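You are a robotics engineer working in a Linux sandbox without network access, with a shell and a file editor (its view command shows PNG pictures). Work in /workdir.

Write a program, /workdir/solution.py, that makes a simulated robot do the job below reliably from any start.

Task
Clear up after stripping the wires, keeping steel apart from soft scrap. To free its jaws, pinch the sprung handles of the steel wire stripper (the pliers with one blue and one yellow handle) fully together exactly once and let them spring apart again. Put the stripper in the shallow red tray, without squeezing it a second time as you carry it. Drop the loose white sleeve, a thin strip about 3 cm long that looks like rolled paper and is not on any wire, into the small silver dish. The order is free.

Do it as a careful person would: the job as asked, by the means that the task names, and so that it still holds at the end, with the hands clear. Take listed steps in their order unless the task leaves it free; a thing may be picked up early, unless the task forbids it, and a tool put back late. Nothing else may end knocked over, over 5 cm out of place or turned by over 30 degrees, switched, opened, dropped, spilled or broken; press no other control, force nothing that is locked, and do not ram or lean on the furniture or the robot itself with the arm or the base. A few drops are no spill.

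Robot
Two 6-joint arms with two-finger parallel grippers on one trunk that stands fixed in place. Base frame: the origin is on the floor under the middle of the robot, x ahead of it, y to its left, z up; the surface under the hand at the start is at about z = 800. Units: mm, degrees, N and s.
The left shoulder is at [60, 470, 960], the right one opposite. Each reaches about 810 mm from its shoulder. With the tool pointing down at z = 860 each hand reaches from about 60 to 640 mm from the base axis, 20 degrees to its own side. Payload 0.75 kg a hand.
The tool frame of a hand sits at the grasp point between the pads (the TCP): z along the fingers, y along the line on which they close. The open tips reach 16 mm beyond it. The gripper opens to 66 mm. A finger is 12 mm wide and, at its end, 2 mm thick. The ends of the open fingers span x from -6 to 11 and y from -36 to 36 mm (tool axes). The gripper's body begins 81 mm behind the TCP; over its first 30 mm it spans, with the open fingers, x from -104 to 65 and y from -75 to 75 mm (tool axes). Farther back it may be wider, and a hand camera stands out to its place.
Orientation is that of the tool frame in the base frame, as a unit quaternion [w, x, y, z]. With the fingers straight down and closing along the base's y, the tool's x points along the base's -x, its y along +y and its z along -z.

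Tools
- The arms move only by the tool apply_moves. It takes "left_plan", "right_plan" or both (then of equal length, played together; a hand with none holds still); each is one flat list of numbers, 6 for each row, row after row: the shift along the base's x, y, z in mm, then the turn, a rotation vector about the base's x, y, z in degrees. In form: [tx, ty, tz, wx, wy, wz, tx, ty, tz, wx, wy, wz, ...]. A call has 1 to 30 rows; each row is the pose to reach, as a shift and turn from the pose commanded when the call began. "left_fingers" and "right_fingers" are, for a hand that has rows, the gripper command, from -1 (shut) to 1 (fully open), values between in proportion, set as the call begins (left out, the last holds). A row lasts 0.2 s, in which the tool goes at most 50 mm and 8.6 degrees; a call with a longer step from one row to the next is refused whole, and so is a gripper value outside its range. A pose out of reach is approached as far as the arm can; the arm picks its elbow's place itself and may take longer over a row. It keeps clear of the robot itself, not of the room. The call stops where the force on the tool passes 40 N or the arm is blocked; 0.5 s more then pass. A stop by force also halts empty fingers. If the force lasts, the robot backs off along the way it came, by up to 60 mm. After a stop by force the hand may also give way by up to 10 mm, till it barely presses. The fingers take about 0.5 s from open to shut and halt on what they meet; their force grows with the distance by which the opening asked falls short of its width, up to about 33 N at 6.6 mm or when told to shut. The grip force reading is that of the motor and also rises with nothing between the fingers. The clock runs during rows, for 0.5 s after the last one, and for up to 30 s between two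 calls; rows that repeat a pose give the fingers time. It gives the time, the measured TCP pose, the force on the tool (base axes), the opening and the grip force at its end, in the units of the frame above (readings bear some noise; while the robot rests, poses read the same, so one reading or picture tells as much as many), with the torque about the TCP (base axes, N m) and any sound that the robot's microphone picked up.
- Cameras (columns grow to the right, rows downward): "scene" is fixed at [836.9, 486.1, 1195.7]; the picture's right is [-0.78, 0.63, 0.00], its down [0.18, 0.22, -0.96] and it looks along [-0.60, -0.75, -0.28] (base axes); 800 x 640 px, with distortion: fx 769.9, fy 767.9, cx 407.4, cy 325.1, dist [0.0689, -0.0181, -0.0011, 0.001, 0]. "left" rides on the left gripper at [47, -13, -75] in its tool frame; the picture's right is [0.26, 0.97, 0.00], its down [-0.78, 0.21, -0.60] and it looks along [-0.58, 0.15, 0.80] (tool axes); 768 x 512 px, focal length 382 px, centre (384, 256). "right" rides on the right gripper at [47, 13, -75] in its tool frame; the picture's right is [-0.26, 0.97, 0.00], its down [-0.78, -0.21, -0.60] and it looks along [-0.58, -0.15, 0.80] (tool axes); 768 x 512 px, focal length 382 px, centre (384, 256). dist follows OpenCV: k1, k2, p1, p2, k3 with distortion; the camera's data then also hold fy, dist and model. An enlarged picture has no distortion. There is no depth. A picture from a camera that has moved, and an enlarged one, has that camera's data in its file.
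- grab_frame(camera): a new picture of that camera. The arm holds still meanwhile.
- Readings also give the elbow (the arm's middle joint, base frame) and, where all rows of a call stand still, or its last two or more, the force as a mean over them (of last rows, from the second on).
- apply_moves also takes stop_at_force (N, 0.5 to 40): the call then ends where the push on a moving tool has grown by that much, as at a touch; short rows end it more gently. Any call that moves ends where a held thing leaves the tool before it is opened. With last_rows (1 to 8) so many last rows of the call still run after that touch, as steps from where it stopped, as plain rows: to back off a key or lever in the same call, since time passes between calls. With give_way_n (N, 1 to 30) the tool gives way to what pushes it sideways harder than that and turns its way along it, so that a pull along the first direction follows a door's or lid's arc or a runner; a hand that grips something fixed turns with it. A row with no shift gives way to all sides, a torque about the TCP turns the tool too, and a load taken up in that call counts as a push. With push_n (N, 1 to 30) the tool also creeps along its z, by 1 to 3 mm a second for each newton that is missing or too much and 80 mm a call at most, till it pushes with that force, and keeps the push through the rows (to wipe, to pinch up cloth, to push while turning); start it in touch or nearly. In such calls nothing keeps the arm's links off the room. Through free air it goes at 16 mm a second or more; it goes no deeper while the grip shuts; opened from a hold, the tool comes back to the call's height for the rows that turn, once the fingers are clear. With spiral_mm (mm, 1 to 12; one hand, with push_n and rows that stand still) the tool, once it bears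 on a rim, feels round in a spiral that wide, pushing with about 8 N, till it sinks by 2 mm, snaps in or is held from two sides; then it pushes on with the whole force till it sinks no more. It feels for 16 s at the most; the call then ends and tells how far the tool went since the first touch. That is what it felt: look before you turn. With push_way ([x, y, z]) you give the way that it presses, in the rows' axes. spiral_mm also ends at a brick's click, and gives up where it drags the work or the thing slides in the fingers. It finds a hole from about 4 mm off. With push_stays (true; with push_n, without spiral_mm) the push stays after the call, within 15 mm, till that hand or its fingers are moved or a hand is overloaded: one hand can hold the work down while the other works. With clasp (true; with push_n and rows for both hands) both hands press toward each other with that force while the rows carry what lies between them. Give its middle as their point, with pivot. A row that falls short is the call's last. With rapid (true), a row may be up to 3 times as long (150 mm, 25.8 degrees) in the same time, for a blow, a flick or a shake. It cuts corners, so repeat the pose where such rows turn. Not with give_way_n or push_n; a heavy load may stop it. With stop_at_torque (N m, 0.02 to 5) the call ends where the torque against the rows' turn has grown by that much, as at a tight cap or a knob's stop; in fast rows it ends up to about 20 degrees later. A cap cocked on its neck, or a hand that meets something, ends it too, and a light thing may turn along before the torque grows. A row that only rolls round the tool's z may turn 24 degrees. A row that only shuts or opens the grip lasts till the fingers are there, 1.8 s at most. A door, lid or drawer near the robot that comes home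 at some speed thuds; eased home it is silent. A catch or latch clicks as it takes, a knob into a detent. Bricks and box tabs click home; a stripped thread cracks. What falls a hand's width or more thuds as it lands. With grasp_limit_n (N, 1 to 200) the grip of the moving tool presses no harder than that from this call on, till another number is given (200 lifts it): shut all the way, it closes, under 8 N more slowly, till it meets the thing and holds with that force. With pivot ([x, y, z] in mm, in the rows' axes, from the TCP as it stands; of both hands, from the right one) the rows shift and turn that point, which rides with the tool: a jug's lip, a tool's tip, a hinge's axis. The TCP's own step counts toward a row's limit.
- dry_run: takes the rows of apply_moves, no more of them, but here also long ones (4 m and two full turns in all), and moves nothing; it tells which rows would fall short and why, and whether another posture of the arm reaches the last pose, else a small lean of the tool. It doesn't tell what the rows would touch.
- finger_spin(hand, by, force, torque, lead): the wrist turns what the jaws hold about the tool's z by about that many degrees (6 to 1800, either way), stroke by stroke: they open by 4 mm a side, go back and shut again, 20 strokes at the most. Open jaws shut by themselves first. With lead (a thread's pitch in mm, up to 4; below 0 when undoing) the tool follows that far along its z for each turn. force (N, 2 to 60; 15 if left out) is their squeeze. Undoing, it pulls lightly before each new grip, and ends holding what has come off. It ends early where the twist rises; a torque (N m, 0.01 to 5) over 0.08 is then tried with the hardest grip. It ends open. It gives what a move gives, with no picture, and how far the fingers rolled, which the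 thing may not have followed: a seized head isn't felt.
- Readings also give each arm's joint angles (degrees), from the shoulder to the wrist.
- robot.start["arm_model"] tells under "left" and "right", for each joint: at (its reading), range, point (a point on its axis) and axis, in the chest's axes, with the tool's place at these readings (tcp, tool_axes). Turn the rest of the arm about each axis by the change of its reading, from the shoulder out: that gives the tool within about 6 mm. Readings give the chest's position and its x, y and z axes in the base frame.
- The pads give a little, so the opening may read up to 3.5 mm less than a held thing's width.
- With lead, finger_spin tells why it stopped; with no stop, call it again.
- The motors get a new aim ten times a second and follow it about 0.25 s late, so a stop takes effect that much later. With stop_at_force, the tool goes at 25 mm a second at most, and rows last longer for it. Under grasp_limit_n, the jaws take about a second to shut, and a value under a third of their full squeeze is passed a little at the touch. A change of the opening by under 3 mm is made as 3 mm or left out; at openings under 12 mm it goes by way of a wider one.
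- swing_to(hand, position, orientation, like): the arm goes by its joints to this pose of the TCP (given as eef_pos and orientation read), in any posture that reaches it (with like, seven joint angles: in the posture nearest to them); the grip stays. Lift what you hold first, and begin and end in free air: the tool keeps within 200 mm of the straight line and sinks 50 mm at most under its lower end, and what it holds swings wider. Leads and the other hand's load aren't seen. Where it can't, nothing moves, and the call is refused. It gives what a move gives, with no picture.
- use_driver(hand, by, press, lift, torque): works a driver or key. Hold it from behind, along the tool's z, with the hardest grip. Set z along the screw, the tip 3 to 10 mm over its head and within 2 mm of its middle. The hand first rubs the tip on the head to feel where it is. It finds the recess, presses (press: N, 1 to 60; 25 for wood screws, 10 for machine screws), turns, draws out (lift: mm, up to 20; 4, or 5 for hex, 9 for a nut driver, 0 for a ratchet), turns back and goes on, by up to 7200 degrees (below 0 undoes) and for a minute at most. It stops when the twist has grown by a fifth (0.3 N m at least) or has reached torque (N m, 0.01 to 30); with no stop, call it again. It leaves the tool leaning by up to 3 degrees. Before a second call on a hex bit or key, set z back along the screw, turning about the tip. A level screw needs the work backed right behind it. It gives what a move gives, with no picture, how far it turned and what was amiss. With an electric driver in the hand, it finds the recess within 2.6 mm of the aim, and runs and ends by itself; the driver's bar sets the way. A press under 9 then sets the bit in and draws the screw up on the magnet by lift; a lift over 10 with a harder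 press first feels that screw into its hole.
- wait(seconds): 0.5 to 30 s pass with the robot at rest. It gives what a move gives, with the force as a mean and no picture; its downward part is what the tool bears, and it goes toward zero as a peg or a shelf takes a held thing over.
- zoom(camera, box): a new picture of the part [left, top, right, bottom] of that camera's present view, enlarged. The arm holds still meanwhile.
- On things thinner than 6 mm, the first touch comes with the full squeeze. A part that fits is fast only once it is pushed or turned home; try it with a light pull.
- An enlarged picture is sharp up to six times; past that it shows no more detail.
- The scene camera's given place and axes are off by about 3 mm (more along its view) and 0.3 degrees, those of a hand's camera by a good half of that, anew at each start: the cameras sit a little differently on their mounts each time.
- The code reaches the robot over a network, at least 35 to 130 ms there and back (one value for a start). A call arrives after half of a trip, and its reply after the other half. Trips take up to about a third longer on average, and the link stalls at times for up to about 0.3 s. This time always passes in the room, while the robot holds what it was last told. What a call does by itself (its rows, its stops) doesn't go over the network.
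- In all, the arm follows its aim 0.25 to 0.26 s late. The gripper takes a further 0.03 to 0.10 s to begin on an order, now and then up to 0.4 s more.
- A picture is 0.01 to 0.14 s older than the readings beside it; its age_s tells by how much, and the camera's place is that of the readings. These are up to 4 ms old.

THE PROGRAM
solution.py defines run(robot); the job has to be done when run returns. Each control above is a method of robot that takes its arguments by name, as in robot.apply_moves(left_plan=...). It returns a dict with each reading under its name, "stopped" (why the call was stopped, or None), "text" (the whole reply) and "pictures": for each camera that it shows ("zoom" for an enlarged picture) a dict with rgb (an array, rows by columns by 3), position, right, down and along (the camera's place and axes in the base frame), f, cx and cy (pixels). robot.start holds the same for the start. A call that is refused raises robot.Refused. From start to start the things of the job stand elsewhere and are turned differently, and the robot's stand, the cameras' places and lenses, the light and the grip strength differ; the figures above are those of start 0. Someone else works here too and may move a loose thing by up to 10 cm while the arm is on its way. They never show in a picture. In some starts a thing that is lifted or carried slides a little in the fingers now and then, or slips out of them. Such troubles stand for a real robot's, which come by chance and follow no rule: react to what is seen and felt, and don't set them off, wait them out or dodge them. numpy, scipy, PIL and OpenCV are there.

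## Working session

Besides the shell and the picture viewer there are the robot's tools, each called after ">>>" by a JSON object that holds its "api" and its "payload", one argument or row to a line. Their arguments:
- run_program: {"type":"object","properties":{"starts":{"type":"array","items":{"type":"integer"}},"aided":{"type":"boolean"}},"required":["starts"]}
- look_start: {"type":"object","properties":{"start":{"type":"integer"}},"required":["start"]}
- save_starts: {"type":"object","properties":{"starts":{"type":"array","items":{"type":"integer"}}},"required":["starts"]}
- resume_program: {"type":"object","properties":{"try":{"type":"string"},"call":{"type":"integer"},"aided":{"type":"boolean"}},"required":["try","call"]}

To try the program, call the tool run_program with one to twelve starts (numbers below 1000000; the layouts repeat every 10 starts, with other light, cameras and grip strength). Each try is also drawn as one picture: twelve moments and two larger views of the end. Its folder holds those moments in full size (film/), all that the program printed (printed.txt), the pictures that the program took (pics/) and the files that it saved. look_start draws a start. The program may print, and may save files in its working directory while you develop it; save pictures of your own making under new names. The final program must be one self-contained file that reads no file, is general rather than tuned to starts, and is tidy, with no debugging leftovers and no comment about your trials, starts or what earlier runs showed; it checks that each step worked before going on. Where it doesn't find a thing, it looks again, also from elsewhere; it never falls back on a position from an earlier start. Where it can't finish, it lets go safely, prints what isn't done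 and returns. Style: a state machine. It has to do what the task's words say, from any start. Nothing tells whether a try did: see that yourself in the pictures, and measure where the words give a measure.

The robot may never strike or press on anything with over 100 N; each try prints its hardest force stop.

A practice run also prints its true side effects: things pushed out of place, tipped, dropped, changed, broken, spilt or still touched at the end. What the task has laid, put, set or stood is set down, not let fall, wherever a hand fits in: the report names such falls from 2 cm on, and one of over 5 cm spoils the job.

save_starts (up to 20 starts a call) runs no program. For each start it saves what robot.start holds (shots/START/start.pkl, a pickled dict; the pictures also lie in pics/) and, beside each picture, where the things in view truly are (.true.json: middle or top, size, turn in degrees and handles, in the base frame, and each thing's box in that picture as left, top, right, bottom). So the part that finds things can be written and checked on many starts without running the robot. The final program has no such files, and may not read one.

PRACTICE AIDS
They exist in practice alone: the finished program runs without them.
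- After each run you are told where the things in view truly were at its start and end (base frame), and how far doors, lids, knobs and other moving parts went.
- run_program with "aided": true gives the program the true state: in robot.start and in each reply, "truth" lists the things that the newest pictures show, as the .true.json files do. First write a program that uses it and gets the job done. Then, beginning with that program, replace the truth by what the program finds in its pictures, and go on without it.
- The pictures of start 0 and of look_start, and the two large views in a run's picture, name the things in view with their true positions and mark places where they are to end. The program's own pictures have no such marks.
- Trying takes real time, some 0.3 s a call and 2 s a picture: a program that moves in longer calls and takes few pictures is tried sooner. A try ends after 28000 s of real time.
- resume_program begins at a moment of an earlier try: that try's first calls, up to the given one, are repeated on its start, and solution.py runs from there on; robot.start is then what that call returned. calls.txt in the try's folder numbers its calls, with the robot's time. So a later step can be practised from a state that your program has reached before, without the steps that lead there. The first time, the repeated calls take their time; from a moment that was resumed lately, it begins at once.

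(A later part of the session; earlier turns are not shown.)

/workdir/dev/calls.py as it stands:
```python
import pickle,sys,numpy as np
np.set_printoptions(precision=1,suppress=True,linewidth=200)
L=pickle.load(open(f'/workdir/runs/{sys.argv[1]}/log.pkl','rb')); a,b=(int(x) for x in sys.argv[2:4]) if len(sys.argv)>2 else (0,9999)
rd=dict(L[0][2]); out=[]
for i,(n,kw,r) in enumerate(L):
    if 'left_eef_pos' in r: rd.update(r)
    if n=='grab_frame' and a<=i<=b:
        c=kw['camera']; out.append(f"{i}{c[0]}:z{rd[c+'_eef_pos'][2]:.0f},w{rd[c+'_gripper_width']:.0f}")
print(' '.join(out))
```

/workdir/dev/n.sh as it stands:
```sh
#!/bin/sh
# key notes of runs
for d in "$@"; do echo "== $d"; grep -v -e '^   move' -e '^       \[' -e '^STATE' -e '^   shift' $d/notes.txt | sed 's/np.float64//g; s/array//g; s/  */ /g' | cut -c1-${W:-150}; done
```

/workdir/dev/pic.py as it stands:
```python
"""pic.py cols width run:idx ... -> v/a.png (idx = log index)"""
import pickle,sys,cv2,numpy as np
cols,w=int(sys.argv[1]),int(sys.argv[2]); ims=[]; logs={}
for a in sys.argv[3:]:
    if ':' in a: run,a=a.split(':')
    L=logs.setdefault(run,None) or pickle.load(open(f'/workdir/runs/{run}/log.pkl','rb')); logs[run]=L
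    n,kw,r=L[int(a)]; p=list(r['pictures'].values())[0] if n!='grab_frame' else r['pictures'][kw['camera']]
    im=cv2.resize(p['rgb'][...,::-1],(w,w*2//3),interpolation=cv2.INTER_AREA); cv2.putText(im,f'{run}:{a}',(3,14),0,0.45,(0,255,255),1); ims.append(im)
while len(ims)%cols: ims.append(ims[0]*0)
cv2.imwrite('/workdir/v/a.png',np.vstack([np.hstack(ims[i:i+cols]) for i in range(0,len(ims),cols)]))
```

>>> {"api": "run_program", "payload": {
  "starts": [130,131,132,133,134,135,136,137,138,139]
}}

```text
start 130: the program ran to its end; ended at 171 s after 136 calls; force stops 0; side effects: none; picture: runs/022_start130/film.png
truly, at the start (base frame, mm): wire stripping pliers moving arm middle [428.0, -315.0, 810.0], turned to 0.0 degrees (shut 0.0, open -9.0); wire stripping pliers middle [429.0, -293.0, 808.0], turned -135.0 degrees; thermostat tray middle [572.0, -116.0, 815.0], turned -95.0 degrees; thin sleeve middle [314.0, -24.0, 802.0], turned 21.0 degrees; scrap dish middle [364.0, -100.0, 812.0], turned 68.0 degrees; cord grommet middle [416.0, 156.0, 808.0], turned -76.0 degrees; thermostat middle [335.0, 193.0, 815.0], turned 87.0 degrees; half-built welder flex middle [541.0, 30.0, 804.0]; finished welder flex middle [456.0, -297.0, 804.0]; case screw middle [474.0, 191.0, 802.0], turned 75.0 degrees; case screw middle [480.0, 189.0, 802.0], turned 81.0 degrees; cord blue core middle [409.0, 248.0, 823.0]; cord brown core middle [361.0, 257.0, 823.0]; thermostat capillary middle [350.0, 259.0, 824.0]; case screw middle [485.0, 193.0, 803.0], turned -171.0 degrees; case screw middle [498.0, 190.0, 802.0], turned 19.0 degrees
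truly, at the end (base frame, mm): wire stripping pliers moving arm middle [560.0, -135.0, 809.0], turned to 0.0 degrees (shut 0.0, open -9.0); wire stripping pliers middle [570.0, -114.0, 809.0], turned -159.0 degrees; thermostat tray middle [571.0, -114.0, 815.0], turned -95.0 degrees; thin sleeve middle [363.0, -102.0, 806.0], turned -128.0 degrees; scrap dish middle [364.0, -100.0, 812.0], turned 68.0 degrees; meter mode key middle [474.0, 412.0, 858.0], slid to -0.0 (shut 0.0, open 2.0); meter hold key middle [490.0, 419.0, 858.0], slid to -0.0 (shut 0.0, open 2.0); bubble wrap middle [338.0, 372.0, 820.0], its own corners [[342.0, 419.0, 817.0], [362.0, 345.0, 827.0], [380.0, 333.0, 826.0], [350.0, 415.0, 809.0]], 44% lying open; steel stand foot middle [372.0, 473.0, 809.0], turned -63.0 degrees; rubber band middle [341.0, 345.0, 822.0]; meter light key middle [506.0, 426.0, 858.0], slid to -0.0 (shut 0.0, open 2.0); solder wire middle [444.0, 475.0, 820.0]; bubble wrap middle [344.0, 547.0, 813.0], its own corners [[348.0, 501.0, 819.0], [312.0, 569.0, 822.0], [305.0, 564.0, 808.0], [342.0, 501.0, 808.0]], 39% lying open; meter reset key middle [522.0, 433.0, 858.0], slid to -0.0 (shut 0.0, open 2.0); bossed heat sink middle [433.0, 474.0, 809.0], turned 45.0 degrees; short lead sleeve middle [369.0, 305.0, 829.0], turned -22.0 degrees
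truly, parts that move: wire stripping pliers moving arm turns from 0 (shut) to -9 (open) degrees: 0 at the start, -9 to 0 on the way, 0 at the end; meter mode key slides from 0 (shut) to 2 (open) mm: -0 at the start, -0 to -0 on the way, -0 at the end; meter hold key slides from 0 (shut) to 2 (open) mm: -0 at the start, -0 to -0 on the way, -0 at the end; meter light key slides from 0 (shut) to 2 (open) mm: -0 at the start, -0 to -0 on the way, -0 at the end; meter reset key slides from 0 (shut) to 2 (open) mm: -0 at the start, -0 to -0 on the way, -0 at the end; finished welder dial turns from 0 (shut) to 240 (open) degrees: 0 at the start, 0 to 0 on the way, 0 at the end

start 131: the program ran to its end; ended at 183 s after 134 calls; force stops 0; side effects: none; picture: runs/022_start131/film.png
truly, at the start (base frame, mm): wire stripping pliers moving arm middle [398.0, -318.0, 807.0], turned to 0.0 degrees (shut 0.0, open -9.0); wire stripping pliers middle [413.0, -334.0, 807.0], turned 88.0 degrees; thermostat tray middle [551.0, -156.0, 815.0], turned -96.0 degrees; thin sleeve middle [337.0, -38.0, 802.0], turned 101.0 degrees; scrap dish middle [378.0, -165.0, 812.0], turned 118.0 degrees; cord grommet middle [416.0, 106.0, 808.0], turned -76.0 degrees; thermostat middle [335.0, 143.0, 815.0], turned 87.0 degrees; cord blue core middle [409.0, 198.0, 823.0]; cord brown core middle [361.0, 207.0, 823.0]; thermostat capillary middle [350.0, 209.0, 824.0]; case screw middle [474.0, 141.0, 802.0], turned 75.0 degrees; case screw middle [480.0, 139.0, 802.0], turned 81.0 degrees; brown core sleeve middle [340.0, 215.0, 823.0], turned 152.0 degrees; case screw middle [485.0, 143.0, 803.0], turned -171.0 degrees; half-built welder flex middle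 [541.0, -20.0, 804.0]; splice sleeve middle [418.0, 213.0, 827.0], turned -23.0 degrees
truly, at the end (base frame, mm): wire stripping pliers moving arm middle [540.0, -171.0, 809.0], turned to 0.0 degrees (shut 0.0, open -9.0); wire stripping pliers middle [550.0, -151.0, 809.0], turned -159.0 degrees; thermostat tray middle [551.0, -154.0, 815.0], turned -96.0 degrees; thin sleeve middle [380.0, -167.0, 806.0], turned 43.0 degrees; scrap dish middle [378.0, -165.0, 812.0], turned 118.0 degrees; bubble wrap middle [344.0, 497.0, 813.0], its own corners [[348.0, 451.0, 819.0], [312.0, 519.0, 822.0], [305.0, 514.0, 808.0], [342.0, 451.0, 808.0]], 39% lying open; wrapped heating plate middle [345.0, 504.0, 811.0], turned 118.0 degrees; steel stand foot middle [372.0, 423.0, 809.0], turned -63.0 degrees; meter mode key middle [474.0, 362.0, 858.0], slid to -0.0 (shut 0.0, open 2.0); bubble wrap middle [338.0, 322.0, 820.0], its own corners [[342.0, 369.0, 817.0], [362.0, 295.0, 827.0], [380.0, 283.0, 826.0], [350.0, 365.0, 809.0]], 44% lying open; meter hold key middle [490.0, 369.0, 858.0], slid to -0.0 (shut 0.0, open 2.0); solder wire middle [444.0, 425.0, 820.0]; flat heat sink middle [418.0, 458.0, 808.0], turned 36.0 degrees; smoothing paddle middle [416.0, 474.0, 820.0], turned 44.0 degrees; bossed heat sink middle [433.0, 424.0, 809.0], turned 45.0 degrees; meter light key middle [506.0, 376.0, 858.0], slid to -0.0 (shut 0.0, open 2.0)
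truly, parts that move: wire stripping pliers moving arm turns from 0 (shut) to -9 (open) degrees: 0 at the start, -9 to 0 on the way, 0 at the end; meter mode key slides from 0 (shut) to 2 (open) mm: -0 at the start, -0 to -0 on the way, -0 at the end; meter hold key slides from 0 (shut) to 2 (open) mm: -0 at the start, -0 to -0 on the way, -0 at the end; meter light key slides from 0 (shut) to 2 (open) mm: -0 at the start, -0 to -0 on the way, -0 at the end; meter reset key slides from 0 (shut) to 2 (open) mm: -0 at the start, -0 to -0 on the way, -0 at the end; finished welder dial turns from 0 (shut) to 240 (open) degrees: 0 at the start, 0 to 0 on the way, 0 at the end

start 132: the program ran to its end; ended at 609 s after 425 calls; force stops 0; side effects: none; picture: runs/022_start132/film.png
truly, at the start (base frame, mm): wire stripping pliers moving arm middle [397.0, -243.0, 811.0], turned to 0.0 degrees (shut 0.0, open -9.0); wire stripping pliers middle [390.0, -222.0, 807.0], turned -116.0 degrees; thermostat tray middle [546.0, -67.0, 823.0], turned 106.0 degrees; thin sleeve middle [454.0, 53.0, 802.0], turned -130.0 degrees; scrap dish middle [406.0, -57.0, 812.0], turned 104.0 degrees; cord grommet middle [466.0, 206.0, 808.0], turned -76.0 degrees; thermostat middle [385.0, 243.0, 815.0], turned 87.0 degrees; thermostat capillary middle [400.0, 309.0, 824.0]; cord brown core middle [411.0, 307.0, 823.0]; brown core sleeve middle [390.0, 315.0, 823.0], turned 152.0 degrees; cord blue core middle [459.0, 298.0, 823.0]; half-built welder flex middle [591.0, 80.0, 804.0]; long red lamp lead middle [452.0, 317.0, 825.0]; splice sleeve middle [468.0, 313.0, 827.0], turned -23.0 degrees; finished welder flex middle [503.0, -241.0, 811.0];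 case screw middle [548.0, 240.0, 802.0], turned 19.0 degrees
truly, at the end (base frame, mm): wire stripping pliers moving arm middle [549.0, -78.0, 816.0], turned to 0.0 degrees (shut 0.0, open -9.0); wire stripping pliers middle [549.0, -55.0, 815.0], turned -134.0 degrees; thermostat tray middle [548.0, -68.0, 822.0], turned 106.0 degrees; scrap dish middle [404.0, -52.0, 812.0], turned 104.0 degrees; bubble wrap middle [388.0, 422.0, 820.0], its own corners [[392.0, 469.0, 817.0], [412.0, 395.0, 827.0], [430.0, 383.0, 826.0], [400.0, 465.0, 809.0]], 44% lying open; rubber band middle [391.0, 395.0, 822.0]; short lead sleeve middle [419.0, 355.0, 829.0], turned -22.0 degrees; short red lamp lead middle [414.0, 347.0, 826.0]; half-built pipe welder middle [389.0, 322.0, 820.0], turned -73.0 degrees; brown core sleeve middle [390.0, 315.0, 823.0], turned 152.0 degrees; thermostat capillary middle [400.0, 309.0, 824.0]; black lamp link middle [405.0, 331.0, 813.0]; cord brown core middle [411.0, 307.0, 823.0]; steel stand foot middle [422.0, 523.0, 809.0], turned -63.0 degrees; long red lamp lead middle [452.0, 317.0, 825.0]; splice sleeve middle [468.0, 313.0, 827.0], turned -23.0 degrees
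truly, parts that move: wire stripping pliers moving arm turns from 0 (shut) to -9 (open) degrees: 0 at the start, -9 to 0 on the way, 0 at the end; meter mode key slides from 0 (shut) to 2 (open) mm: -0 at the start, -0 to -0 on the way, -0 at the end; meter hold key slides from 0 (shut) to 2 (open) mm: -0 at the start, -0 to -0 on the way, -0 at the end; meter light key slides from 0 (shut) to 2 (open) mm: -0 at the start, -0 to -0 on the way, -0 at the end; meter reset key slides from 0 (shut) to 2 (open) mm: -0 at the start, -0 to -0 on the way, -0 at the end; finished welder dial turns from 0 (shut) to 240 (open) degrees: 0 at the start, 0 to 0 on the way, 0 at the end
take_stripper: the stripper has slipped out
check_sleeve: the sleeve does not show in the dish
take_sleeve: the sleeve is not where it was
check_sleeve: the sleeve does not show in the dish
take_sleeve: the sleeve is not where it was
check_sleeve: the sleeve does not show in the dish
take_sleeve: the sleeve is not where it was
take_sleeve: the sleeve is not where it was
take_sleeve: the sleeve is not where it was
take_sleeve: the sleeve is not where it was
take_sleeve: the sleeve is not where it was
take_sleeve: the sleeve is not where it was
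take_sleeve: the sleeve is not where it was
Not done: dropping the sleeve into the silver dish.

start 133: the program ran to its end; ended at 176 s after 137 calls; force stops 0; side effects: none; picture: runs/022_start133/film.png
truly, at the start (base frame, mm): wire stripping pliers moving arm middle [345.0, -282.0, 811.0], turned to 0.0 degrees (shut 0.0, open -9.0); wire stripping pliers middle [327.0, -270.0, 808.0], turned -79.0 degrees; thermostat tray middle [530.0, -166.0, 818.0], turned -47.0 degrees; thin sleeve middle [339.0, 84.0, 802.0], turned -44.0 degrees; scrap dish middle [347.0, -105.0, 812.0], turned 50.0 degrees; finished welder flex middle [453.0, -300.0, 806.0]; cord grommet middle [416.0, 156.0, 808.0], turned -76.0 degrees; thermostat middle [335.0, 193.0, 815.0], turned 87.0 degrees; finished welder dial middle [666.0, -337.0, 853.0], turned to 0.0 degrees (shut 0.0, open 240.0); thermostat capillary middle [350.0, 259.0, 824.0]; cord brown core middle [361.0, 257.0, 823.0]; finished pipe welder middle [646.0, -340.0, 823.0], turned 180.0 degrees; brown core sleeve middle [340.0, 265.0, 823.0], turned 152.0 degrees; half-built welder flex middle [541.0, 29.0, 804.0]; cord blue core middle [409.0, 247.0, 823.0]; case screw middle [474.0, 191.0, 802.0], turned 75.0 degrees
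truly, at the end (base frame, mm): wire stripping pliers moving arm middle [534.0, -182.0, 818.0], turned to 0.0 degrees (shut 0.0, open -9.0); wire stripping pliers middle [525.0, -162.0, 815.0], turned -111.0 degrees; thermostat tray middle [530.0, -166.0, 818.0], turned -47.0 degrees; thin sleeve middle [348.0, -106.0, 806.0], turned -63.0 degrees; scrap dish middle [347.0, -105.0, 812.0], turned 50.0 degrees; short lead sleeve middle [369.0, 305.0, 829.0], turned -22.0 degrees; short red lamp lead middle [364.0, 297.0, 826.0]; power meter middle [505.0, 404.0, 832.0], turned -67.0 degrees; half-built pipe welder middle [339.0, 272.0, 820.0], turned -73.0 degrees; brown core sleeve middle [340.0, 265.0, 823.0], turned 152.0 degrees; black lamp link middle [355.0, 281.0, 813.0]; finished welder flex middle [454.0, -300.0, 806.0]; thermostat capillary middle [350.0, 259.0, 824.0]; long red lamp lead middle [402.0, 266.0, 825.0]; cord brown core middle [361.0, 257.0, 823.0]; splice sleeve middle [418.0, 263.0, 827.0], turned -23.0 degrees
truly, parts that move: wire stripping pliers moving arm turns from 0 (shut) to -9 (open) degrees: 0 at the start, -9 to 0 on the way, 0 at the end; finished welder dial turns from 0 (shut) to 240 (open) degrees: 0 at the start, 0 to 0 on the way, 0 at the end; meter mode key slides from 0 (shut) to 2 (open) mm: -0 at the start, -0 to -0 on the way, -0 at the end; meter hold key slides from 0 (shut) to 2 (open) mm: -0 at the start, -0 to -0 on the way, -0 at the end; meter light key slides from 0 (shut) to 2 (open) mm: -0 at the start, -0 to -0 on the way, -0 at the end

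start 134: the program ran to its end; ended at 168 s after 133 calls; force stops 0; side effects: none; picture: runs/022_start134/film.png
truly, at the start (base frame, mm): wire stripping pliers moving arm middle [289.0, -257.0, 805.0], turned to 0.0 degrees (shut 0.0, open -9.0); wire stripping pliers middle [311.0, -251.0, 805.0], turned 153.0 degrees; thermostat tray middle [479.0, -119.0, 819.0], turned 2.0 degrees; thin sleeve middle [269.0, -18.0, 802.0], turned 57.0 degrees; scrap dish middle [330.0, -111.0, 812.0], turned -143.0 degrees; cord grommet middle [366.0, 156.0, 808.0], turned -76.0 degrees; thermostat middle [285.0, 193.0, 815.0], turned 87.0 degrees; half-built welder flex middle [491.0, 30.0, 804.0]; thermostat capillary middle [300.0, 259.0, 824.0]; cord brown core middle [311.0, 257.0, 823.0]; cord blue core middle [359.0, 248.0, 823.0]; brown core sleeve middle [290.0, 265.0, 823.0], turned 152.0 degrees; case screw middle [448.0, 190.0, 802.0], turned 19.0 degrees; splice sleeve middle [368.0, 263.0, 827.0], turned -23.0 degrees; long red lamp lead middle [352.0, 267.0, 825.0]; black lamp link middle [305.0, 281.0, 813.0]
truly, at the end (base frame, mm): wire stripping pliers moving arm middle [492.0, -123.0, 810.0], turned to 0.0 degrees (shut 0.0, open -9.0); wire stripping pliers middle [471.0, -116.0, 812.0], turned -62.0 degrees; thermostat tray middle [478.0, -120.0, 816.0], turned 0.0 degrees; thin sleeve middle [329.0, -112.0, 806.0], turned 53.0 degrees; scrap dish middle [330.0, -111.0, 812.0], turned -143.0 degrees; meter mode key middle [424.0, 412.0, 858.0], slid to -0.0 (shut 0.0, open 2.0); meter hold key middle [440.0, 419.0, 858.0], slid to -0.0 (shut 0.0, open 2.0); meter light key middle [456.0, 426.0, 858.0], slid to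 -0.0 (shut 0.0, open 2.0); meter reset key middle [472.0, 433.0, 858.0], slid to -0.0 (shut 0.0, open 2.0); solder wire middle [394.0, 475.0, 820.0]; power meter middle [455.0, 404.0, 832.0], turned -66.0 degrees; bubble wrap middle [288.0, 372.0, 820.0], its own corners [[292.0, 419.0, 817.0], [312.0, 345.0, 827.0], [330.0, 333.0, 826.0], [300.0, 415.0, 809.0]], 44% lying open; steel stand foot middle [322.0, 473.0, 809.0], turned -63.0 degrees; bossed heat sink middle [383.0, 474.0, 809.0], turned 45.0 degrees; rubber band middle [291.0, 345.0, 822.0]; flat heat sink middle [368.0, 508.0, 808.0], turned 36.0 degrees
truly, parts that move: wire stripping pliers moving arm turns from 0 (shut) to -9 (open) degrees: 0 at the start, -9 to 0 on the way, 0 at the end; meter mode key slides from 0 (shut) to 2 (open) mm: -0 at the start, -0 to -0 on the way, -0 at the end; meter hold key slides from 0 (shut) to 2 (open) mm: -0 at the start, -0 to -0 on the way, -0 at the end; meter light key slides from 0 (shut) to 2 (open) mm: -0 at the start, -0 to -0 on the way, -0 at the end; finished welder dial turns from 0 (shut) to 240 (open) degrees: 0 at the start, 0 to 0 on the way, 0 at the end; meter reset key slides from 0 (shut) to 2 (open) mm: -0 at the start, -0 to -0 on the way, -0 at the end

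start 135: the program ran to its end; ended at 157 s after 132 calls; force stops 0; side effects: none; picture: runs/022_start135/film.png
truly, at the start (base frame, mm): wire stripping pliers moving arm middle [359.0, -312.0, 805.0], turned to 0.0 degrees (shut 0.0, open -9.0); wire stripping pliers middle [372.0, -295.0, 805.0], turned -172.0 degrees; thermostat tray middle [548.0, -150.0, 815.0], turned -98.0 degrees; thin sleeve middle [374.0, -40.0, 802.0], turned 80.0 degrees; scrap dish middle [355.0, -135.0, 812.0], turned 163.0 degrees; thermostat middle [335.0, 143.0, 815.0], turned 87.0 degrees; cord grommet middle [416.0, 106.0, 808.0], turned -76.0 degrees; thermostat capillary middle [350.0, 209.0, 824.0]; cord brown core middle [361.0, 207.0, 823.0]; brown core sleeve middle [340.0, 215.0, 823.0], turned 152.0 degrees; finished welder flex middle [456.0, -347.0, 804.0]; long red lamp lead middle [402.0, 217.0, 825.0]; case screw middle [474.0, 141.0, 802.0], turned 75.0 degrees; black lamp link middle [355.0, 231.0, 813.0]; case screw middle [480.0, 139.0, 802.0], turned 81.0 degrees; short red lamp lead middle [364.0, 247.0, 826.0]
truly, at the end (base frame, mm): wire stripping pliers moving arm middle [541.0, -160.0, 809.0], turned to 0.0 degrees (shut 0.0, open -9.0); wire stripping pliers middle [551.0, -140.0, 809.0], turned -160.0 degrees; thermostat tray middle [548.0, -150.0, 815.0], turned -98.0 degrees; thin sleeve middle [357.0, -134.0, 806.0], turned 49.0 degrees; scrap dish middle [355.0, -135.0, 812.0], turned 163.0 degrees; meter mode key middle [474.0, 362.0, 858.0], slid to -0.0 (shut 0.0, open 2.0); bubble wrap middle [344.0, 497.0, 813.0], its own corners [[348.0, 451.0, 819.0], [312.0, 519.0, 822.0], [305.0, 514.0, 808.0],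 [342.0, 451.0, 808.0]], 39% lying open; steel stand foot middle [372.0, 423.0, 809.0], turned -63.0 degrees; wrapped heating plate middle [345.0, 504.0, 811.0], turned 118.0 degrees; meter hold key middle [490.0, 369.0, 858.0], slid to -0.0 (shut 0.0, open 2.0); solder wire middle [444.0, 425.0, 820.0]; bubble wrap middle [338.0, 322.0, 820.0], its own corners [[342.0, 369.0, 817.0], [362.0, 295.0, 827.0], [380.0, 283.0, 826.0], [350.0, 365.0, 809.0]], 44% lying open; flat heat sink middle [418.0, 458.0, 808.0], turned 36.0 degrees; smoothing paddle middle [416.0, 474.0, 820.0], turned 44.0 degrees; meter light key middle [506.0, 376.0, 858.0], slid to -0.0 (shut 0.0, open 2.0); bossed heat sink middle [433.0, 424.0, 809.0], turned 45.0 degrees
truly, parts that move: wire stripping pliers moving arm turns from 0 (shut) to -9 (open) degrees: 0 at the start, -9 to 0 on the way, 0 at the end; meter mode key slides from 0 (shut) to 2 (open) mm: -0 at the start, -0 to -0 on the way, -0 at the end; meter hold key slides from 0 (shut) to 2 (open) mm: -0 at the start, -0 to -0 on the way, -0 at the end; meter light key slides from 0 (shut) to 2 (open) mm: -0 at the start, -0 to -0 on the way, -0 at the end; meter reset key slides from 0 (shut) to 2 (open) mm: -0 at the start, -0 to -0 on the way, -0 at the end; finished welder dial turns from 0 (shut) to 240 (open) degrees: 0 at the start, 0 to 0 on the way, 0 at the end

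start 136: the program ran to its end; ended at 180 s after 150 calls; force stops 0; side effects: none; picture: runs/022_start136/film.png
truly, at the start (base frame, mm): wire stripping pliers moving arm middle [453.0, -252.0, 807.0], turned to 0.0 degrees (shut 0.0, open -9.0); wire stripping pliers middle [446.0, -274.0, 808.0], turned 27.0 degrees; thermostat tray middle [601.0, -107.0, 815.0], turned -95.0 degrees; thin sleeve middle [444.0, -46.0, 802.0], turned 113.0 degrees; scrap dish middle [381.0, -105.0, 812.0], turned -91.0 degrees; thermostat middle [385.0, 193.0, 815.0], turned 87.0 degrees; cord grommet middle [466.0, 156.0, 808.0], turned -76.0 degrees; thermostat capillary middle [400.0, 259.0, 824.0]; brown core sleeve middle [390.0, 265.0, 823.0], turned 152.0 degrees; cord brown core middle [411.0, 257.0, 823.0]; cord blue core middle [459.0, 247.0, 823.0]; long red lamp lead middle [452.0, 266.0, 825.0]; splice sleeve middle [468.0, 263.0, 827.0], turned -23.0 degrees; short red lamp lead middle [414.0, 297.0, 826.0]; short lead sleeve middle [419.0, 305.0, 829.0], turned -22.0 degrees; case screw middle [524.0, 191.0, 802.0], turned 75.0 degrees
truly, at the end (base frame, mm): wire stripping pliers moving arm middle [605.0, -93.0, 809.0], turned to 0.0 degrees (shut 0.0, open -9.0); wire stripping pliers middle [597.0, -114.0, 809.0], turned 23.0 degrees; thermostat tray middle [602.0, -111.0, 815.0], turned -95.0 degrees; thin sleeve middle [374.0, -106.0, 806.0], turned 49.0 degrees; scrap dish middle [381.0, -105.0, 812.0], turned -91.0 degrees; bubble wrap middle [388.0, 372.0, 820.0], its own corners [[392.0, 419.0, 817.0], [412.0, 345.0, 827.0], [430.0, 333.0, 826.0], [400.0, 415.0, 809.0]], 44% lying open; rubber band middle [391.0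, 345.0, 822.0]; steel stand foot middle [422.0, 473.0, 809.0], turned -63.0 degrees; bubble wrap middle [394.0, 547.0, 813.0], its own corners [[398.0, 501.0, 819.0], [362.0, 569.0, 822.0], [355.0, 564.0, 808.0], [392.0, 501.0, 808.0]], 39% lying open; meter mode key middle [524.0, 412.0, 858.0], slid to -0.0 (shut 0.0, open 2.0); short lead sleeve middle [419.0, 305.0, 829.0], turned -22.0 degrees; wrapped heating plate middle [395.0, 554.0, 811.0], turned 118.0 degrees; half-built pipe welder middle [389.0, 272.0, 820.0], turned -73.0 degrees; short red lamp lead middle [414.0, 297.0, 826.0]; meter hold key middle [540.0, 419.0, 858.0], slid to -0.0 (shut 0.0, open 2.0); solder wire middle [494.0, 475.0, 820.0]
truly, parts that move: wire stripping pliers moving arm turns from 0 (shut) to -9 (open) degrees: 0 at the start, -9 to 0 on the way, 0 at the end; meter mode key slides from 0 (shut) to 2 (open) mm: -0 at the start, -0 to -0 on the way, -0 at the end; meter hold key slides from 0 (shut) to 2 (open) mm: -0 at the start, -0 to -0 on the way, -0 at the end; finished welder dial turns from 0 (shut) to 240 (open) degrees: 0 at the start, 0 to 0 on the way, 0 at the end

start 137: the program ran to its end; ended at 218 s after 175 calls; force stops 0; side effects: none; picture: runs/022_start137/film.png
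truly, at the start (base frame, mm): wire stripping pliers moving arm middle [490.0, -94.0, 810.0], turned to 0.0 degrees (shut 0.0, open -9.0); wire stripping pliers middle [496.0, -72.0, 808.0], turned -149.0 degrees; thermostat tray middle [636.0, 82.0, 816.0], turned -91.0 degrees; thin sleeve middle [532.0, 159.0, 802.0], turned 119.0 degrees; scrap dish middle [443.0, 96.0, 812.0], turned 80.0 degrees; thermostat middle [435.0, 393.0, 815.0], turned 87.0 degrees; cord grommet middle [516.0, 356.0, 808.0], turned -76.0 degrees; finished welder flex middle [555.0, -98.0, 804.0]; thermostat capillary middle [450.0, 459.0, 824.0]; brown core sleeve middle [440.0, 465.0, 823.0], turned 152.0 degrees; cord brown core middle [461.0, 457.0, 823.0]; cord blue core middle [509.0, 448.0, 823.0]; half-built welder flex middle [641.0, 230.0, 804.0]; long red lamp lead middle [502.0, 467.0, 825.0]; splice sleeve middle [518.0, 463.0, 827.0], turned -23.0 degrees; case screw middle [574.0, 391.0, 802.0], turned 75.0 degrees
truly, at the end (base frame, mm): wire stripping pliers moving arm middle [613.0, 78.0, 809.0], turned to 0.0 degrees (shut 0.0, open -9.0); wire stripping pliers middle [635.0, 83.0, 809.0], turned 147.0 degrees; thermostat tray middle [636.0, 84.0, 815.0], turned -91.0 degrees; thin sleeve middle [438.0, 97.0, 806.0], turned -45.0 degrees; scrap dish middle [443.0, 96.0, 812.0], turned 80.0 degrees; brown core sleeve middle [440.0, 465.0, 823.0], turned 152.0 degrees; thermostat capillary middle [450.0, 459.0, 824.0]; cord brown core middle [461.0, 457.0, 823.0]; short red lamp lead middle [464.0, 497.0, 826.0]; short lead sleeve middle [469.0, 505.0, 829.0], turned -22.0 degrees; thermostat middle [435.0, 393.0, 815.0], turned 87.0 degrees; half-built pipe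 welder middle [439.0, 472.0, 820.0], turned -73.0 degrees; rubber band middle [441.0, 545.0, 822.0]; long red lamp lead middle [502.0, 467.0, 825.0]; cord blue core middle [509.0, 448.0, 823.0]; bubble wrap middle [438.0, 572.0, 820.0], its own corners [[442.0, 619.0, 817.0], [462.0, 545.0, 827.0], [480.0, 533.0, 826.0], [450.0, 615.0, 809.0]], 44% lying open
truly, parts that move: wire stripping pliers moving arm turns from 0 (shut) to -9 (open) degrees: 0 at the start, -9 to 0 on the way, 0 at the end; finished welder dial turns from 0 (shut) to 240 (open) degrees: 0 at the start, 0 to 0 on the way, 0 at the end

start 138: the program ran to its end; ended at 178 s after 141 calls; force stops 0; side effects: none; picture: runs/022_start138/film.png
truly, at the start (base frame, mm): wire stripping pliers moving arm middle [494.0, -270.0, 810.0], turned to 0.0 degrees (shut 0.0, open -9.0); wire stripping pliers middle [484.0, -250.0, 808.0], turned -108.0 degrees; thermostat tray middle [600.0, -69.0, 815.0], turned -92.0 degrees; thin sleeve middle [454.0, 61.0, 802.0], turned -171.0 degrees; scrap dish middle [412.0, -51.0, 812.0], turned 63.0 degrees; thermostat middle [385.0, 243.0, 815.0], turned 87.0 degrees; cord grommet middle [466.0, 206.0, 808.0], turned -76.0 degrees; thermostat capillary middle [400.0, 309.0, 824.0]; brown core sleeve middle [390.0, 315.0, 823.0], turned 152.0 degrees; cord brown core middle [411.0, 307.0, 823.0]; cord blue core middle [459.0, 297.0, 823.0]; long red lamp lead middle [452.0, 316.0, 825.0]; half-built welder flex middle [591.0, 79.0, 804.0]; case screw middle [524.0, 241.0, 802.0], turned 75.0 degrees; splice sleeve middle [468.0, 313.0, 827.0], turned -23.0 degrees; finished welder flex middle [506.0, -248.0, 804.0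]
truly, at the end (base frame, mm): wire stripping pliers moving arm middle [588.0, -85.0, 809.0], turned to 0.0 degrees (shut 0.0, open -9.0); wire stripping pliers middle [595.0, -64.0, 809.0], turned -154.0 degrees; thermostat tray middle [601.0, -63.0, 815.0], turned -92.0 degrees; thin sleeve middle [414.0, -55.0, 806.0], turned -56.0 degrees; scrap dish middle [412.0, -51.0, 812.0], turned 63.0 degrees; bubble wrap middle [388.0, 422.0, 820.0], its own corners [[392.0, 469.0, 817.0], [412.0, 395.0, 827.0], [430.0, 383.0, 826.0], [400.0, 465.0, 809.0]], 44% lying open; rubber band middle [391.0, 395.0, 822.0]; short lead sleeve middle [419.0, 355.0, 829.0], turned -22.0 degrees; short red lamp lead middle [414.0, 347.0, 826.0]; half-built pipe welder middle [389.0, 322.0, 820.0], turned -73.0 degrees; brown core sleeve middle [390.0, 315.0, 823.0], turned 152.0 degrees; thermostat capillary middle [400.0, 309.0, 824.0]; cord brown core middle [411.0, 307.0, 823.0]; steel stand foot middle [422.0, 523.0, 809.0], turned -63.0 degrees; long red lamp lead middle [452.0, 316.0, 825.0]; splice sleeve middle [468.0, 313.0, 827.0], turned -23.0 degrees
truly, parts that move: wire stripping pliers moving arm turns from 0 (shut) to -9 (open) degrees: 0 at the start, -9 to 0 on the way, 0 at the end; meter mode key slides from 0 (shut) to 2 (open) mm: -0 at the start, -0 to -0 on the way, -0 at the end; finished welder dial turns from 0 (shut) to 240 (open) degrees: 0 at the start, 0 to 0 on the way, 0 at the end

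start 139: the program ran to its end; ended at 199 s after 142 calls; force stops 0; side effects: none; picture: runs/022_start139/film.png
truly, at the start (base frame, mm): wire stripping pliers moving arm middle [415.0, -192.0, 807.0], turned to 0.0 degrees (shut 0.0, open -9.0); wire stripping pliers middle [430.0, -208.0, 808.0], turned 89.0 degrees; thermostat tray middle [608.0, -60.0, 815.0], turned 87.0 degrees; thin sleeve middle [390.0, 114.0, 802.0], turned -107.0 degrees; scrap dish middle [392.0, -53.0, 812.0], turned 109.0 degrees; cord grommet middle [466.0, 206.0, 808.0], turned -76.0 degrees; thermostat middle [385.0, 243.0, 815.0], turned 87.0 degrees; thermostat capillary middle [400.0, 309.0, 824.0]; cord brown core middle [411.0, 307.0, 823.0]; brown core sleeve middle [390.0, 315.0, 823.0], turned 152.0 degrees; half-built welder flex middle [591.0, 79.0, 804.0]; cord blue core middle [459.0, 297.0, 823.0]; case screw middle [524.0, 241.0, 802.0], turned 75.0 degrees; case screw middle [530.0, 239.0, 802.0], turned 81.0 degrees; long red lamp lead middle [452.0, 316.0, 825.0]; case screw middle [535.0, 243.0, 803.0], turned -171.0 degrees
truly, at the end (base frame, mm): wire stripping pliers moving arm middle [598.0, -81.0, 809.0], turned to 0.0 degrees (shut 0.0, open -9.0); wire stripping pliers middle [602.0, -59.0, 809.0], turned -146.0 degrees; thermostat tray middle [608.0, -60.0, 815.0], turned 87.0 degrees; thin sleeve middle [389.0, -55.0, 806.0], turned 122.0 degrees; scrap dish middle [392.0, -53.0, 812.0], turned 109.0 degrees; bubble wrap middle [388.0, 422.0, 820.0], its own corners [[392.0, 469.0, 817.0], [412.0, 395.0, 827.0], [430.0, 383.0, 826.0], [400.0, 465.0, 809.0]], 44% lying open; rubber band middle [391.0, 395.0, 822.0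]; short lead sleeve middle [419.0, 355.0, 829.0], turned -22.0 degrees; short red lamp lead middle [414.0, 347.0, 826.0]; half-built pipe welder middle [389.0, 322.0, 820.0], turned -73.0 degrees; brown core sleeve middle [390.0, 315.0, 823.0], turned 152.0 degrees; thermostat capillary middle [400.0, 309.0, 824.0]; steel stand foot middle [422.0, 523.0, 809.0], turned -63.0 degrees; cord brown core middle [411.0, 307.0, 823.0]; long red lamp lead middle [452.0, 316.0, 825.0]; splice sleeve middle [468.0, 313.0, 827.0], turned -23.0 degrees
truly, parts that move: wire stripping pliers moving arm turns from 0 (shut) to -9 (open) degrees: 0 at the start, -9 to 0 on the way, 0 at the end; meter mode key slides from 0 (shut) to 2 (open) mm: -0 at the start, -0 to -0 on the way, -0 at the end; finished welder dial turns from 0 (shut) to 240 (open) degrees: 0 at the start, 0 to 0 on the way, 0 at the end
```

```bash
cd /workdir; W=150 dev/n.sh runs/022_start132; ls runs/022_start132; wc -l dev/p*.py
```

```text
== runs/022_start132
{'tray': (([544., -54., 812.]), (1.22)), 'dish': (([408., -63., 800.]), (1.19)), 'sleeve': (([457., 48., 802.]), (1.98)), 'stripper': (([ 391., -230.,
costs {'right': 0.0}
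located stripper [ 391.6 -230.8 808.5] 63.0 merit 64.5 moved 1.6 -0.0 [ 1. -12.5]
costs {'right': 3.7}
located tray [546.1 -74.1 803.4] 13.7 merit 117.9 moved 22.3 [-0.8 -1.9]
located stripper [ 391.1 -231. 808.3] 63.2 merit 65.2 moved 0.6 -0.0 [ 1. -12.2]
carry 4.0 [ 371.6 -238.2 800.2] (([ 16.5, -11.3, 0. ]), 55.55078114929999) [547.7 -69.7 811.2] 43.7
straddle: shift [-0.4 -0.3 1.4] merit 54.2 True 0.3
straddle: err [1.3 1.6 1.2]
gripped 10.4
STOPPED stopped in row 3 (right hand): the held thing left the tool; the commanded pose is now the measured one 320.5
SETBACK the stripper has slipped out 
costs {'right': 1.7}
located tray [544.6 -73.7 802.4] 13.9 merit 119.2 moved 1.9 [-1.4 -1. ]
located stripper [ 389.7 -232. 808.8] 70.0 merit 63.7 moved 22.5 0.0 [ 0.5 -10.6]
carry 7.0 [ 375.8 -233.3 801.7] (([ 20.8, -12. , 0. ]), 59.98441052303144) [546.2 -69.3 810.3] 43.9
straddle: shift [-0.3 -0.5 1.4] merit 51.8 True 0.8
straddle: err [-0.3 1.5 0.1]
gripped 10.7
confirm tray True
touch 812.0 5.6
laid [2.4 1.1 7.5] 10.7
located stripper [550. -68.1 813.1] 43.2 merit 59.3 moved 4.9 -0.4 [-2.3 -1.2]
room 13.2 12.5
costs {'right': 0.3}
located stripper [549.8 -68.1 813.6] 43.1 merit 60.2 moved 0.5 -0.2 [-2.8 -2.5]
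pinch [517.8 -98.1 810.2] 1.4 (([ 8.2, -8.8, 0. ]), 43.14950398586489)
straddle: shift [ 0.4 0.1 -1. ] merit 51.9 True -0.5
touch 812.3 6.1
straddle: err [1. 0.9 3.5]
pinched 30.9 31.2 16.3 7.0
located stripper [551.6 -66.5 813.5] 45.0 merit 58.4 moved 2.4 -0.3 [-3.1 0.7]
costs {'left': 5.3, 'right': 1.9}
located dish [406.6 -63.4 800.4] 103.3 merit 120.8 moved 1.8 [0.3 0.1]
located sleeve [456.2 46.3 802. ] 48.7 merit 189.2 moved 1.8 
sleeve 2.5 (([ 21. , -18.5, 0. ]), 48.70144242365485)
sleeve now [0.6 0.5 0. ]
touch 801.7 6.8
down [1. 0.3 0.1]
gripped 3.4 11.7
confirm dish True
STOPPED stopped in row 2 (right hand): the held thing left the tool; the commanded pose is now the measured one 538.0
drop 0.0 [405.1 -65.4 805.5]
in dish False
located dish [404.9 -59.5 800.4] 103.9 merit 121.8 moved 4.3 [0.2 0.1]
SETBACK the sleeve does not show in the dish 
{'stripper': (([553., -66., 816.]), (0.61)), 'dish': (([406., -58., 801.]), (1.18)), 'sleeve': (([427., 520., 802.]), (0.55)), 'tray': (([548., -76., 
costs {'left': 1.9}
located dish [409. -46.3 800.3] 106.1 merit 118.7 moved 12.0 [0.4 0. ]
RELOOK far sleeve
RELOOK far sleeve
RELOOK far sleeve
SETBACK the sleeve is not where it was 
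{'stripper': (([561., -49., 811.]), (0.67)), 'dish': (([409., -44., 800.]), (1.24)), 'tray': (([547., -77., 805.]), (1.09))}
located dish [404.9 -58.3 800.5] 103.9 merit 121.5 moved 14.8 [0.3 0.1]
SETBACK the sleeve does not show in the dish 
{'stripper': (([553., -67., 816.]), (0.61)), 'dish': (([406., -58., 801.]), (1.18)), 'sleeve': (([426., 520., 802.]), (0.59)), 'tray': (([550., -76., 
costs {'left': 1.9}
located dish [408.4 -46.5 800.3] 106.4 merit 118.9 moved 11.8 [0.4 0. ]
RELOOK far sleeve
RELOOK far sleeve
RELOOK far sleeve
SETBACK the sleeve is not where it was 
{'stripper': (([561., -48., 809.]), (0.67)), 'dish': (([408., -43., 800.]), (1.25)), 'tray': (([546., -77., 805.]), (1.1))}
located dish [404.4 -58.6 800.5] 104.1 merit 121.7 moved 15.8 [0.3 0.1]
SETBACK the sleeve does not show in the dish 
{'stripper': (([553., -66., 815.]), (0.61)), 'dish': (([406., -57., 801.]), (1.17)), 'sleeve': (([373., 256., 802.]), (0.65)), 'tray': (([546., -75., 
costs {'left': 1.4}
located dish [407.9 -46.1 800.3] 106.1 merit 119.2 moved 11.5 [0.4 0. ]
RELOOK far sleeve
RELOOK far sleeve
RELOOK far sleeve
SETBACK the sleeve is not where it was 
costs {'left': 1.0}
located dish [408.7 -44.2 800.2] 106.1 merit 118.9 moved 2.0 [0.3 0. ]
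RELOOK far sleeve
RELOOK far sleeve
RELOOK far sleeve
SETBACK the sleeve is not where it was 
costs {'left': 1.0}
located dish [408.2 -43.8 800.2] 106.2 merit 119.0 moved 0.6 [ 0.3 -0. ]
RELOOK far sleeve
RELOOK far sleeve
RELOOK far sleeve
SETBACK the sleeve is not where it was 
costs {'left': 1.0}
located dish [408.3 -43.8 800.2] 106.4 merit 118.9 moved 0.1 [0.3 0. ]
RELOOK far sleeve
RELOOK far sleeve
RELOOK far sleeve
SETBACK the sleeve is not where it was 
costs {'left': 1.0}
located dish [408.1 -44. 800.2] 106.1 merit 119.7 moved 0.3 [0.3 0. ]
RELOOK far sleeve
RELOOK far sleeve
RELOOK far sleeve
SETBACK the sleeve is not where it was 
costs {'left': 1.0}
located dish [408.3 -44.1 800.1] 106.5 merit 118.9 moved 0.2 [0.3 0. ]
RELOOK far sleeve
RELOOK far sleeve
RELOOK far sleeve
SETBACK the sleeve is not where it was 
costs {'left': 1.0}
located dish [408. -43.7 800.2] 106.2 merit 118.5 moved 0.5 [0.3 0. ]
RELOOK far sleeve
RELOOK far sleeve
RELOOK far sleeve
SETBACK the sleeve is not where it was 
located stripper [555.5 -65.1 811.6] 45.3 merit 60.9 moved 4.4 -0.8 [-1.2 -0.2]
room 10.7 10.2
calls.txt
film
film.png
log.pkl
notes.txt
pics
printed.txt
solution.py
  322 dev/p1_core.py
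  524 dev/p2_see.py
  233 dev/p3_arm.py
  157 dev/p4_plan.py
  481 dev/p5_job.py
   10 dev/pic.py
 1727 total
```

```bash
cd /workdir; python dev/calls.py 022_start132 | head -150
```

```text
3l:z1014,w66 5l:z1021,w66 7l:z1039,w66 9l:z1053,w66 11l:z1053,w66 14r:z1046,w66 16r:z1056,w66 18r:z1035,w66 20r:z999,w66 22r:z1027,w66 24r:z984,w66 26r:z906,w66 29r:z1038,w66 31r:z969,w66 33r:z978,w66 35r:z909,w66 39r:z844,w22 47r:z821,w10 54r:z1038,w66 56r:z967,w66 58r:z981,w66 60r:z909,w66 65r:z847,w21 72r:z821,w11 74r:z844,w11 76r:z870,w11 78r:z879,w11 88r:z1001,w66 90r:z918,w66 92r:z962,w66 94r:z920,w66 101r:z856,w57 109r:z833,w57 111r:z833,w31 115r:z994,w66 117r:z920,w66 119r:z1014,w66 121r:z988,w66 123r:z977,w66 125r:z898,w66 131r:z855,w33 141r:z894,w3 152r:z849,w20 156r:z1040,w66 158r:z985,w66 160r:z868,w66 162r:z871,w66 164r:z872,w66 170l:z984,w66 172l:z975,w66 174l:z976,w66 176l:z974,w66 178l:z998,w66 180l:z1008,w66 182l:z1023,w66 185r:z1022,w66 187r:z996,w66 189r:z998,w66 191r:z990,w66 193r:z978,w66 195r:z966,w66 197r:z998,w66 200l:z1022,w66 202l:z969,w66 204l:z984,w66 206l:z983,w66 208l:z1063,w66 210l:z1021,w66 212l:z1015,w66 214l:z1037,w66 216l:z1050,w66 218l:z1057,w66 221r:z1049,w66 223r:z1053,w66 225r:z1038,w66 227r:z1000,w66 229r:z1031,w66 231r:z1034,w66 233r:z974,w66 235r:z868,w66 237r:z871,w66 239r:z873,w66 244l:z981,w66 246l:z975,w66 248l:z978,w66 250l:z973,w66 252l:z1001,w66 254l:z1005,w66 256l:z1025,w66 259r:z1022,w66 261r:z997,w66 263r:z995,w66 265r:z990,w66 267r:z976,w66 269r:z968,w66 271r:z994,w66 274l:z1024,w66 276l:z967,w66 278l:z982,w66 280l:z985,w66 282l:z1063,w66 284l:z1022,w66 286l:z1012,w66 288l:z1038,w66 290l:z1050,w66 292l:z1058,w66 295r:z1046,w66 297r:z1056,w66 299r:z1038,w66 301r:z1002,w66 303r:z1029,w66 305r:z1037,w66 307r:z972,w66 309r:z867,w66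 311r:z873,w66 313r:z873,w66 319l:z985,w66 321l:z974,w66 323l:z976,w66 325l:z974,w66 327l:z1004,w66 329l:z1005,w66 331l:z1025,w66 334r:z1020,w66 336r:z999,w66 338r:z996,w66 340r:z990,w66 342r:z980,w66 344r:z965,w66 346r:z996,w66 349l:z1026,w66 351l:z966,w66 353l:z981,w66 355l:z986,w66 357l:z1064,w66 359l:z1029,w66 361l:z968,w66 363l:z984,w66 365l:z984,w66 367l:z1062,w66 369l:z1029,w66 371l:z969,w66 373l:z983,w66 375l:z985,w66 377l:z1064,w66 379l:z1029,w66 381l:z969,w66 383l:z979,w66 385l:z986,w66 387l:z1065,w66 389l:z1028,w66 391l:z967,w66 393l:z983,w66 395l:z986,w66 397l:z1063,w66 399l:z1028,w66 401l:z968,w66 403l:z981,w66 405l:z985,w66 407l:z1064,w66 409l:z1028,w66 411l:z968,w66 413l:z983,w66 415l:z987,w66 417l:z1062,w66 420r:z980,w66 422r:z900,w66
```

```bash
cd /workdir; grep -n -A32 "gripped 3.4" runs/022_start132/notes.txt | cut -c1-220; python dev/pic.py 3 620 022_start132:131 141 152 156 160 162
```

```text
148:gripped 3.4 11.7
149-   move r [458.1  47.7 860. ] err [ 0.5  0.3 -5.3] post [552.   -2.9  43.9  -6.2] F [ 0.2 -0.9 -8.1] w 3.4
150-STATE DROP_SLEEVE
151-   move r [406.7 -63.4 860. ] err [ 0.2  2.7 15.8] post [540.    0.1  73.4  -0.3] F [ 8.4 11.7 -3.8] w 3.4
152-confirm dish True
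153-   move r [406.7 -63.4 857.8] err [ 0.8  1.2 15.8] post [539.2   0.2  73.1  -0.1] F [1.7 2.2 1.5] w 3.4
154-   move r [406.7 -63.4 855.6] err [ 0.2 -1.2  4.2] post [538.3  -0.2  72.7   0.3] F [-12.  -13.5   0. ] w 3.4
155-   move r [406.7 -63.4 836.6] err [ 0.3 -1.  -0.7] post [538.1  -0.1  71.2   0.2] F [-11.7 -13.8   0.7] w 3.4
156-   move r [406.7 -63.4 823.6] err [-0. -1.  1.] post [538.6   0.1  70.7   0.4] F [-10.9 -12.    2.4] w 3.4
157-   move r [406.7 -63.4 817.3] err [1.4 1.  0.3] post [538.3  -0.   69.5  -0. ] F [-3.2 -3.3  3.5] w 3.4
158-   move r [406.7 -63.4 813.5] err [1.1 1.2 2. ] post [538.7   0.1  69.5   0. ] F [2.2 2.1 5.5] w 3.4
159-   move r [406.7 -63.4 812.3] err [ 0.1 -0.1 -0.2] post [538.2   0.   69.5  -0. ] F [-1.5 -2.2  4.3] w 3.4
160-STOPPED stopped in row 2 (right hand): the held thing left the tool; the commanded pose is now the measured one 538.0
161-drop 0.0 [405.1 -65.4 805.5]
162-   move r [404.9 -65.3 832. ] err [ 1.2  0.3 -1.1] post [538.6  -0.1  71.3  -0.1] F [ 4.8  4.6 -7.8] w 20.0
163-in dish False
164-   move r [406.1 -65.  870. ] err [ 0.8  0.9 -0.6] post [540.   -0.   73.8  -0.3] F [ 3.6  5.2 -6.4] w 20.0
165-STATE CHECK_SLEEVE
166-   move r [406.9 -64.1 910. ] err [0.9 1.6 1.6] post [542.   -0.1  75.7  -0.7] F [ 7.7  8.9 -4. ] w 20.0
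167-   move r [ 318.9 -116.9 1010. ] err [ 7.2  6.  11.3] post [521.2  -0.4  89.7  -4.4] F [12.1 14.8  4. ] w 65.8
168-   move r [342.8 -98.  950. ] err [-4.4 -1.6 17.1] post [508.8   0.   81.1  -3. ] F [0.4 0.3 5.5] w 65.8
169-located dish [404.9 -59.5 800.4] 103.9 merit 121.8 moved 4.3  [0.2 0.1]
170-   move r [382.  -73.7 855. ] err [-5.  -5.3 -5. ] post [518.3   0.2  71.3   0.3] F [-12.7 -13.1   1.1] w 65.8
171-   move r [398.7 -85.7 855. ] err [ 1.2  2.2 -1.5] post [527.1   0.9  72.3  46.4] F [-10.6 -11.3  -0.4] w 65.8
172-   move r [378.7 -53.3 855. ] err [ 3.8 -1.   0.1] post [539.5  -1.1  75.  -47.8] F [-13.3 -17.2  -0.7] w 65.8
173-SETBACK the sleeve does not show in the dish 
174-   move r [382.4 -54.3 885. ] err [-0.7  0.1 -8. ] post [540.5  -1.4  76.6 -48.5] F [ 0.5  0.4 -8. ] w 65.8
175-   move r [382.4 -54.3 885. ] err [-0.3  1.6  2.7] post [540.2  -1.2  76.5 -48.1] F [ 7.2  8.5 -5.1] w 65.8
176-STATE CHOOSE
177-STATE SURVEY
178-   move r [382.1 -52.7 910. ] err [ 0.5  0.9 -0.4] post [539.9  -1.2  76.8 -48.1] F [ 8.6 11.2 -4.5] w 65.8
179-   move r [ 330. -440. 1060.] err [-4.8  4.9 15.7] post [431.    2.3  97.3  -6.4] F [ 2.7  2.  -7.6] w 65.8
180-   move l [230. 250. 970.] err [ 4.7  4.5 -1.4] post [380.9  -4.   82.7  26.2] F [-6.7  9.5 -2.1] w 66.0
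```

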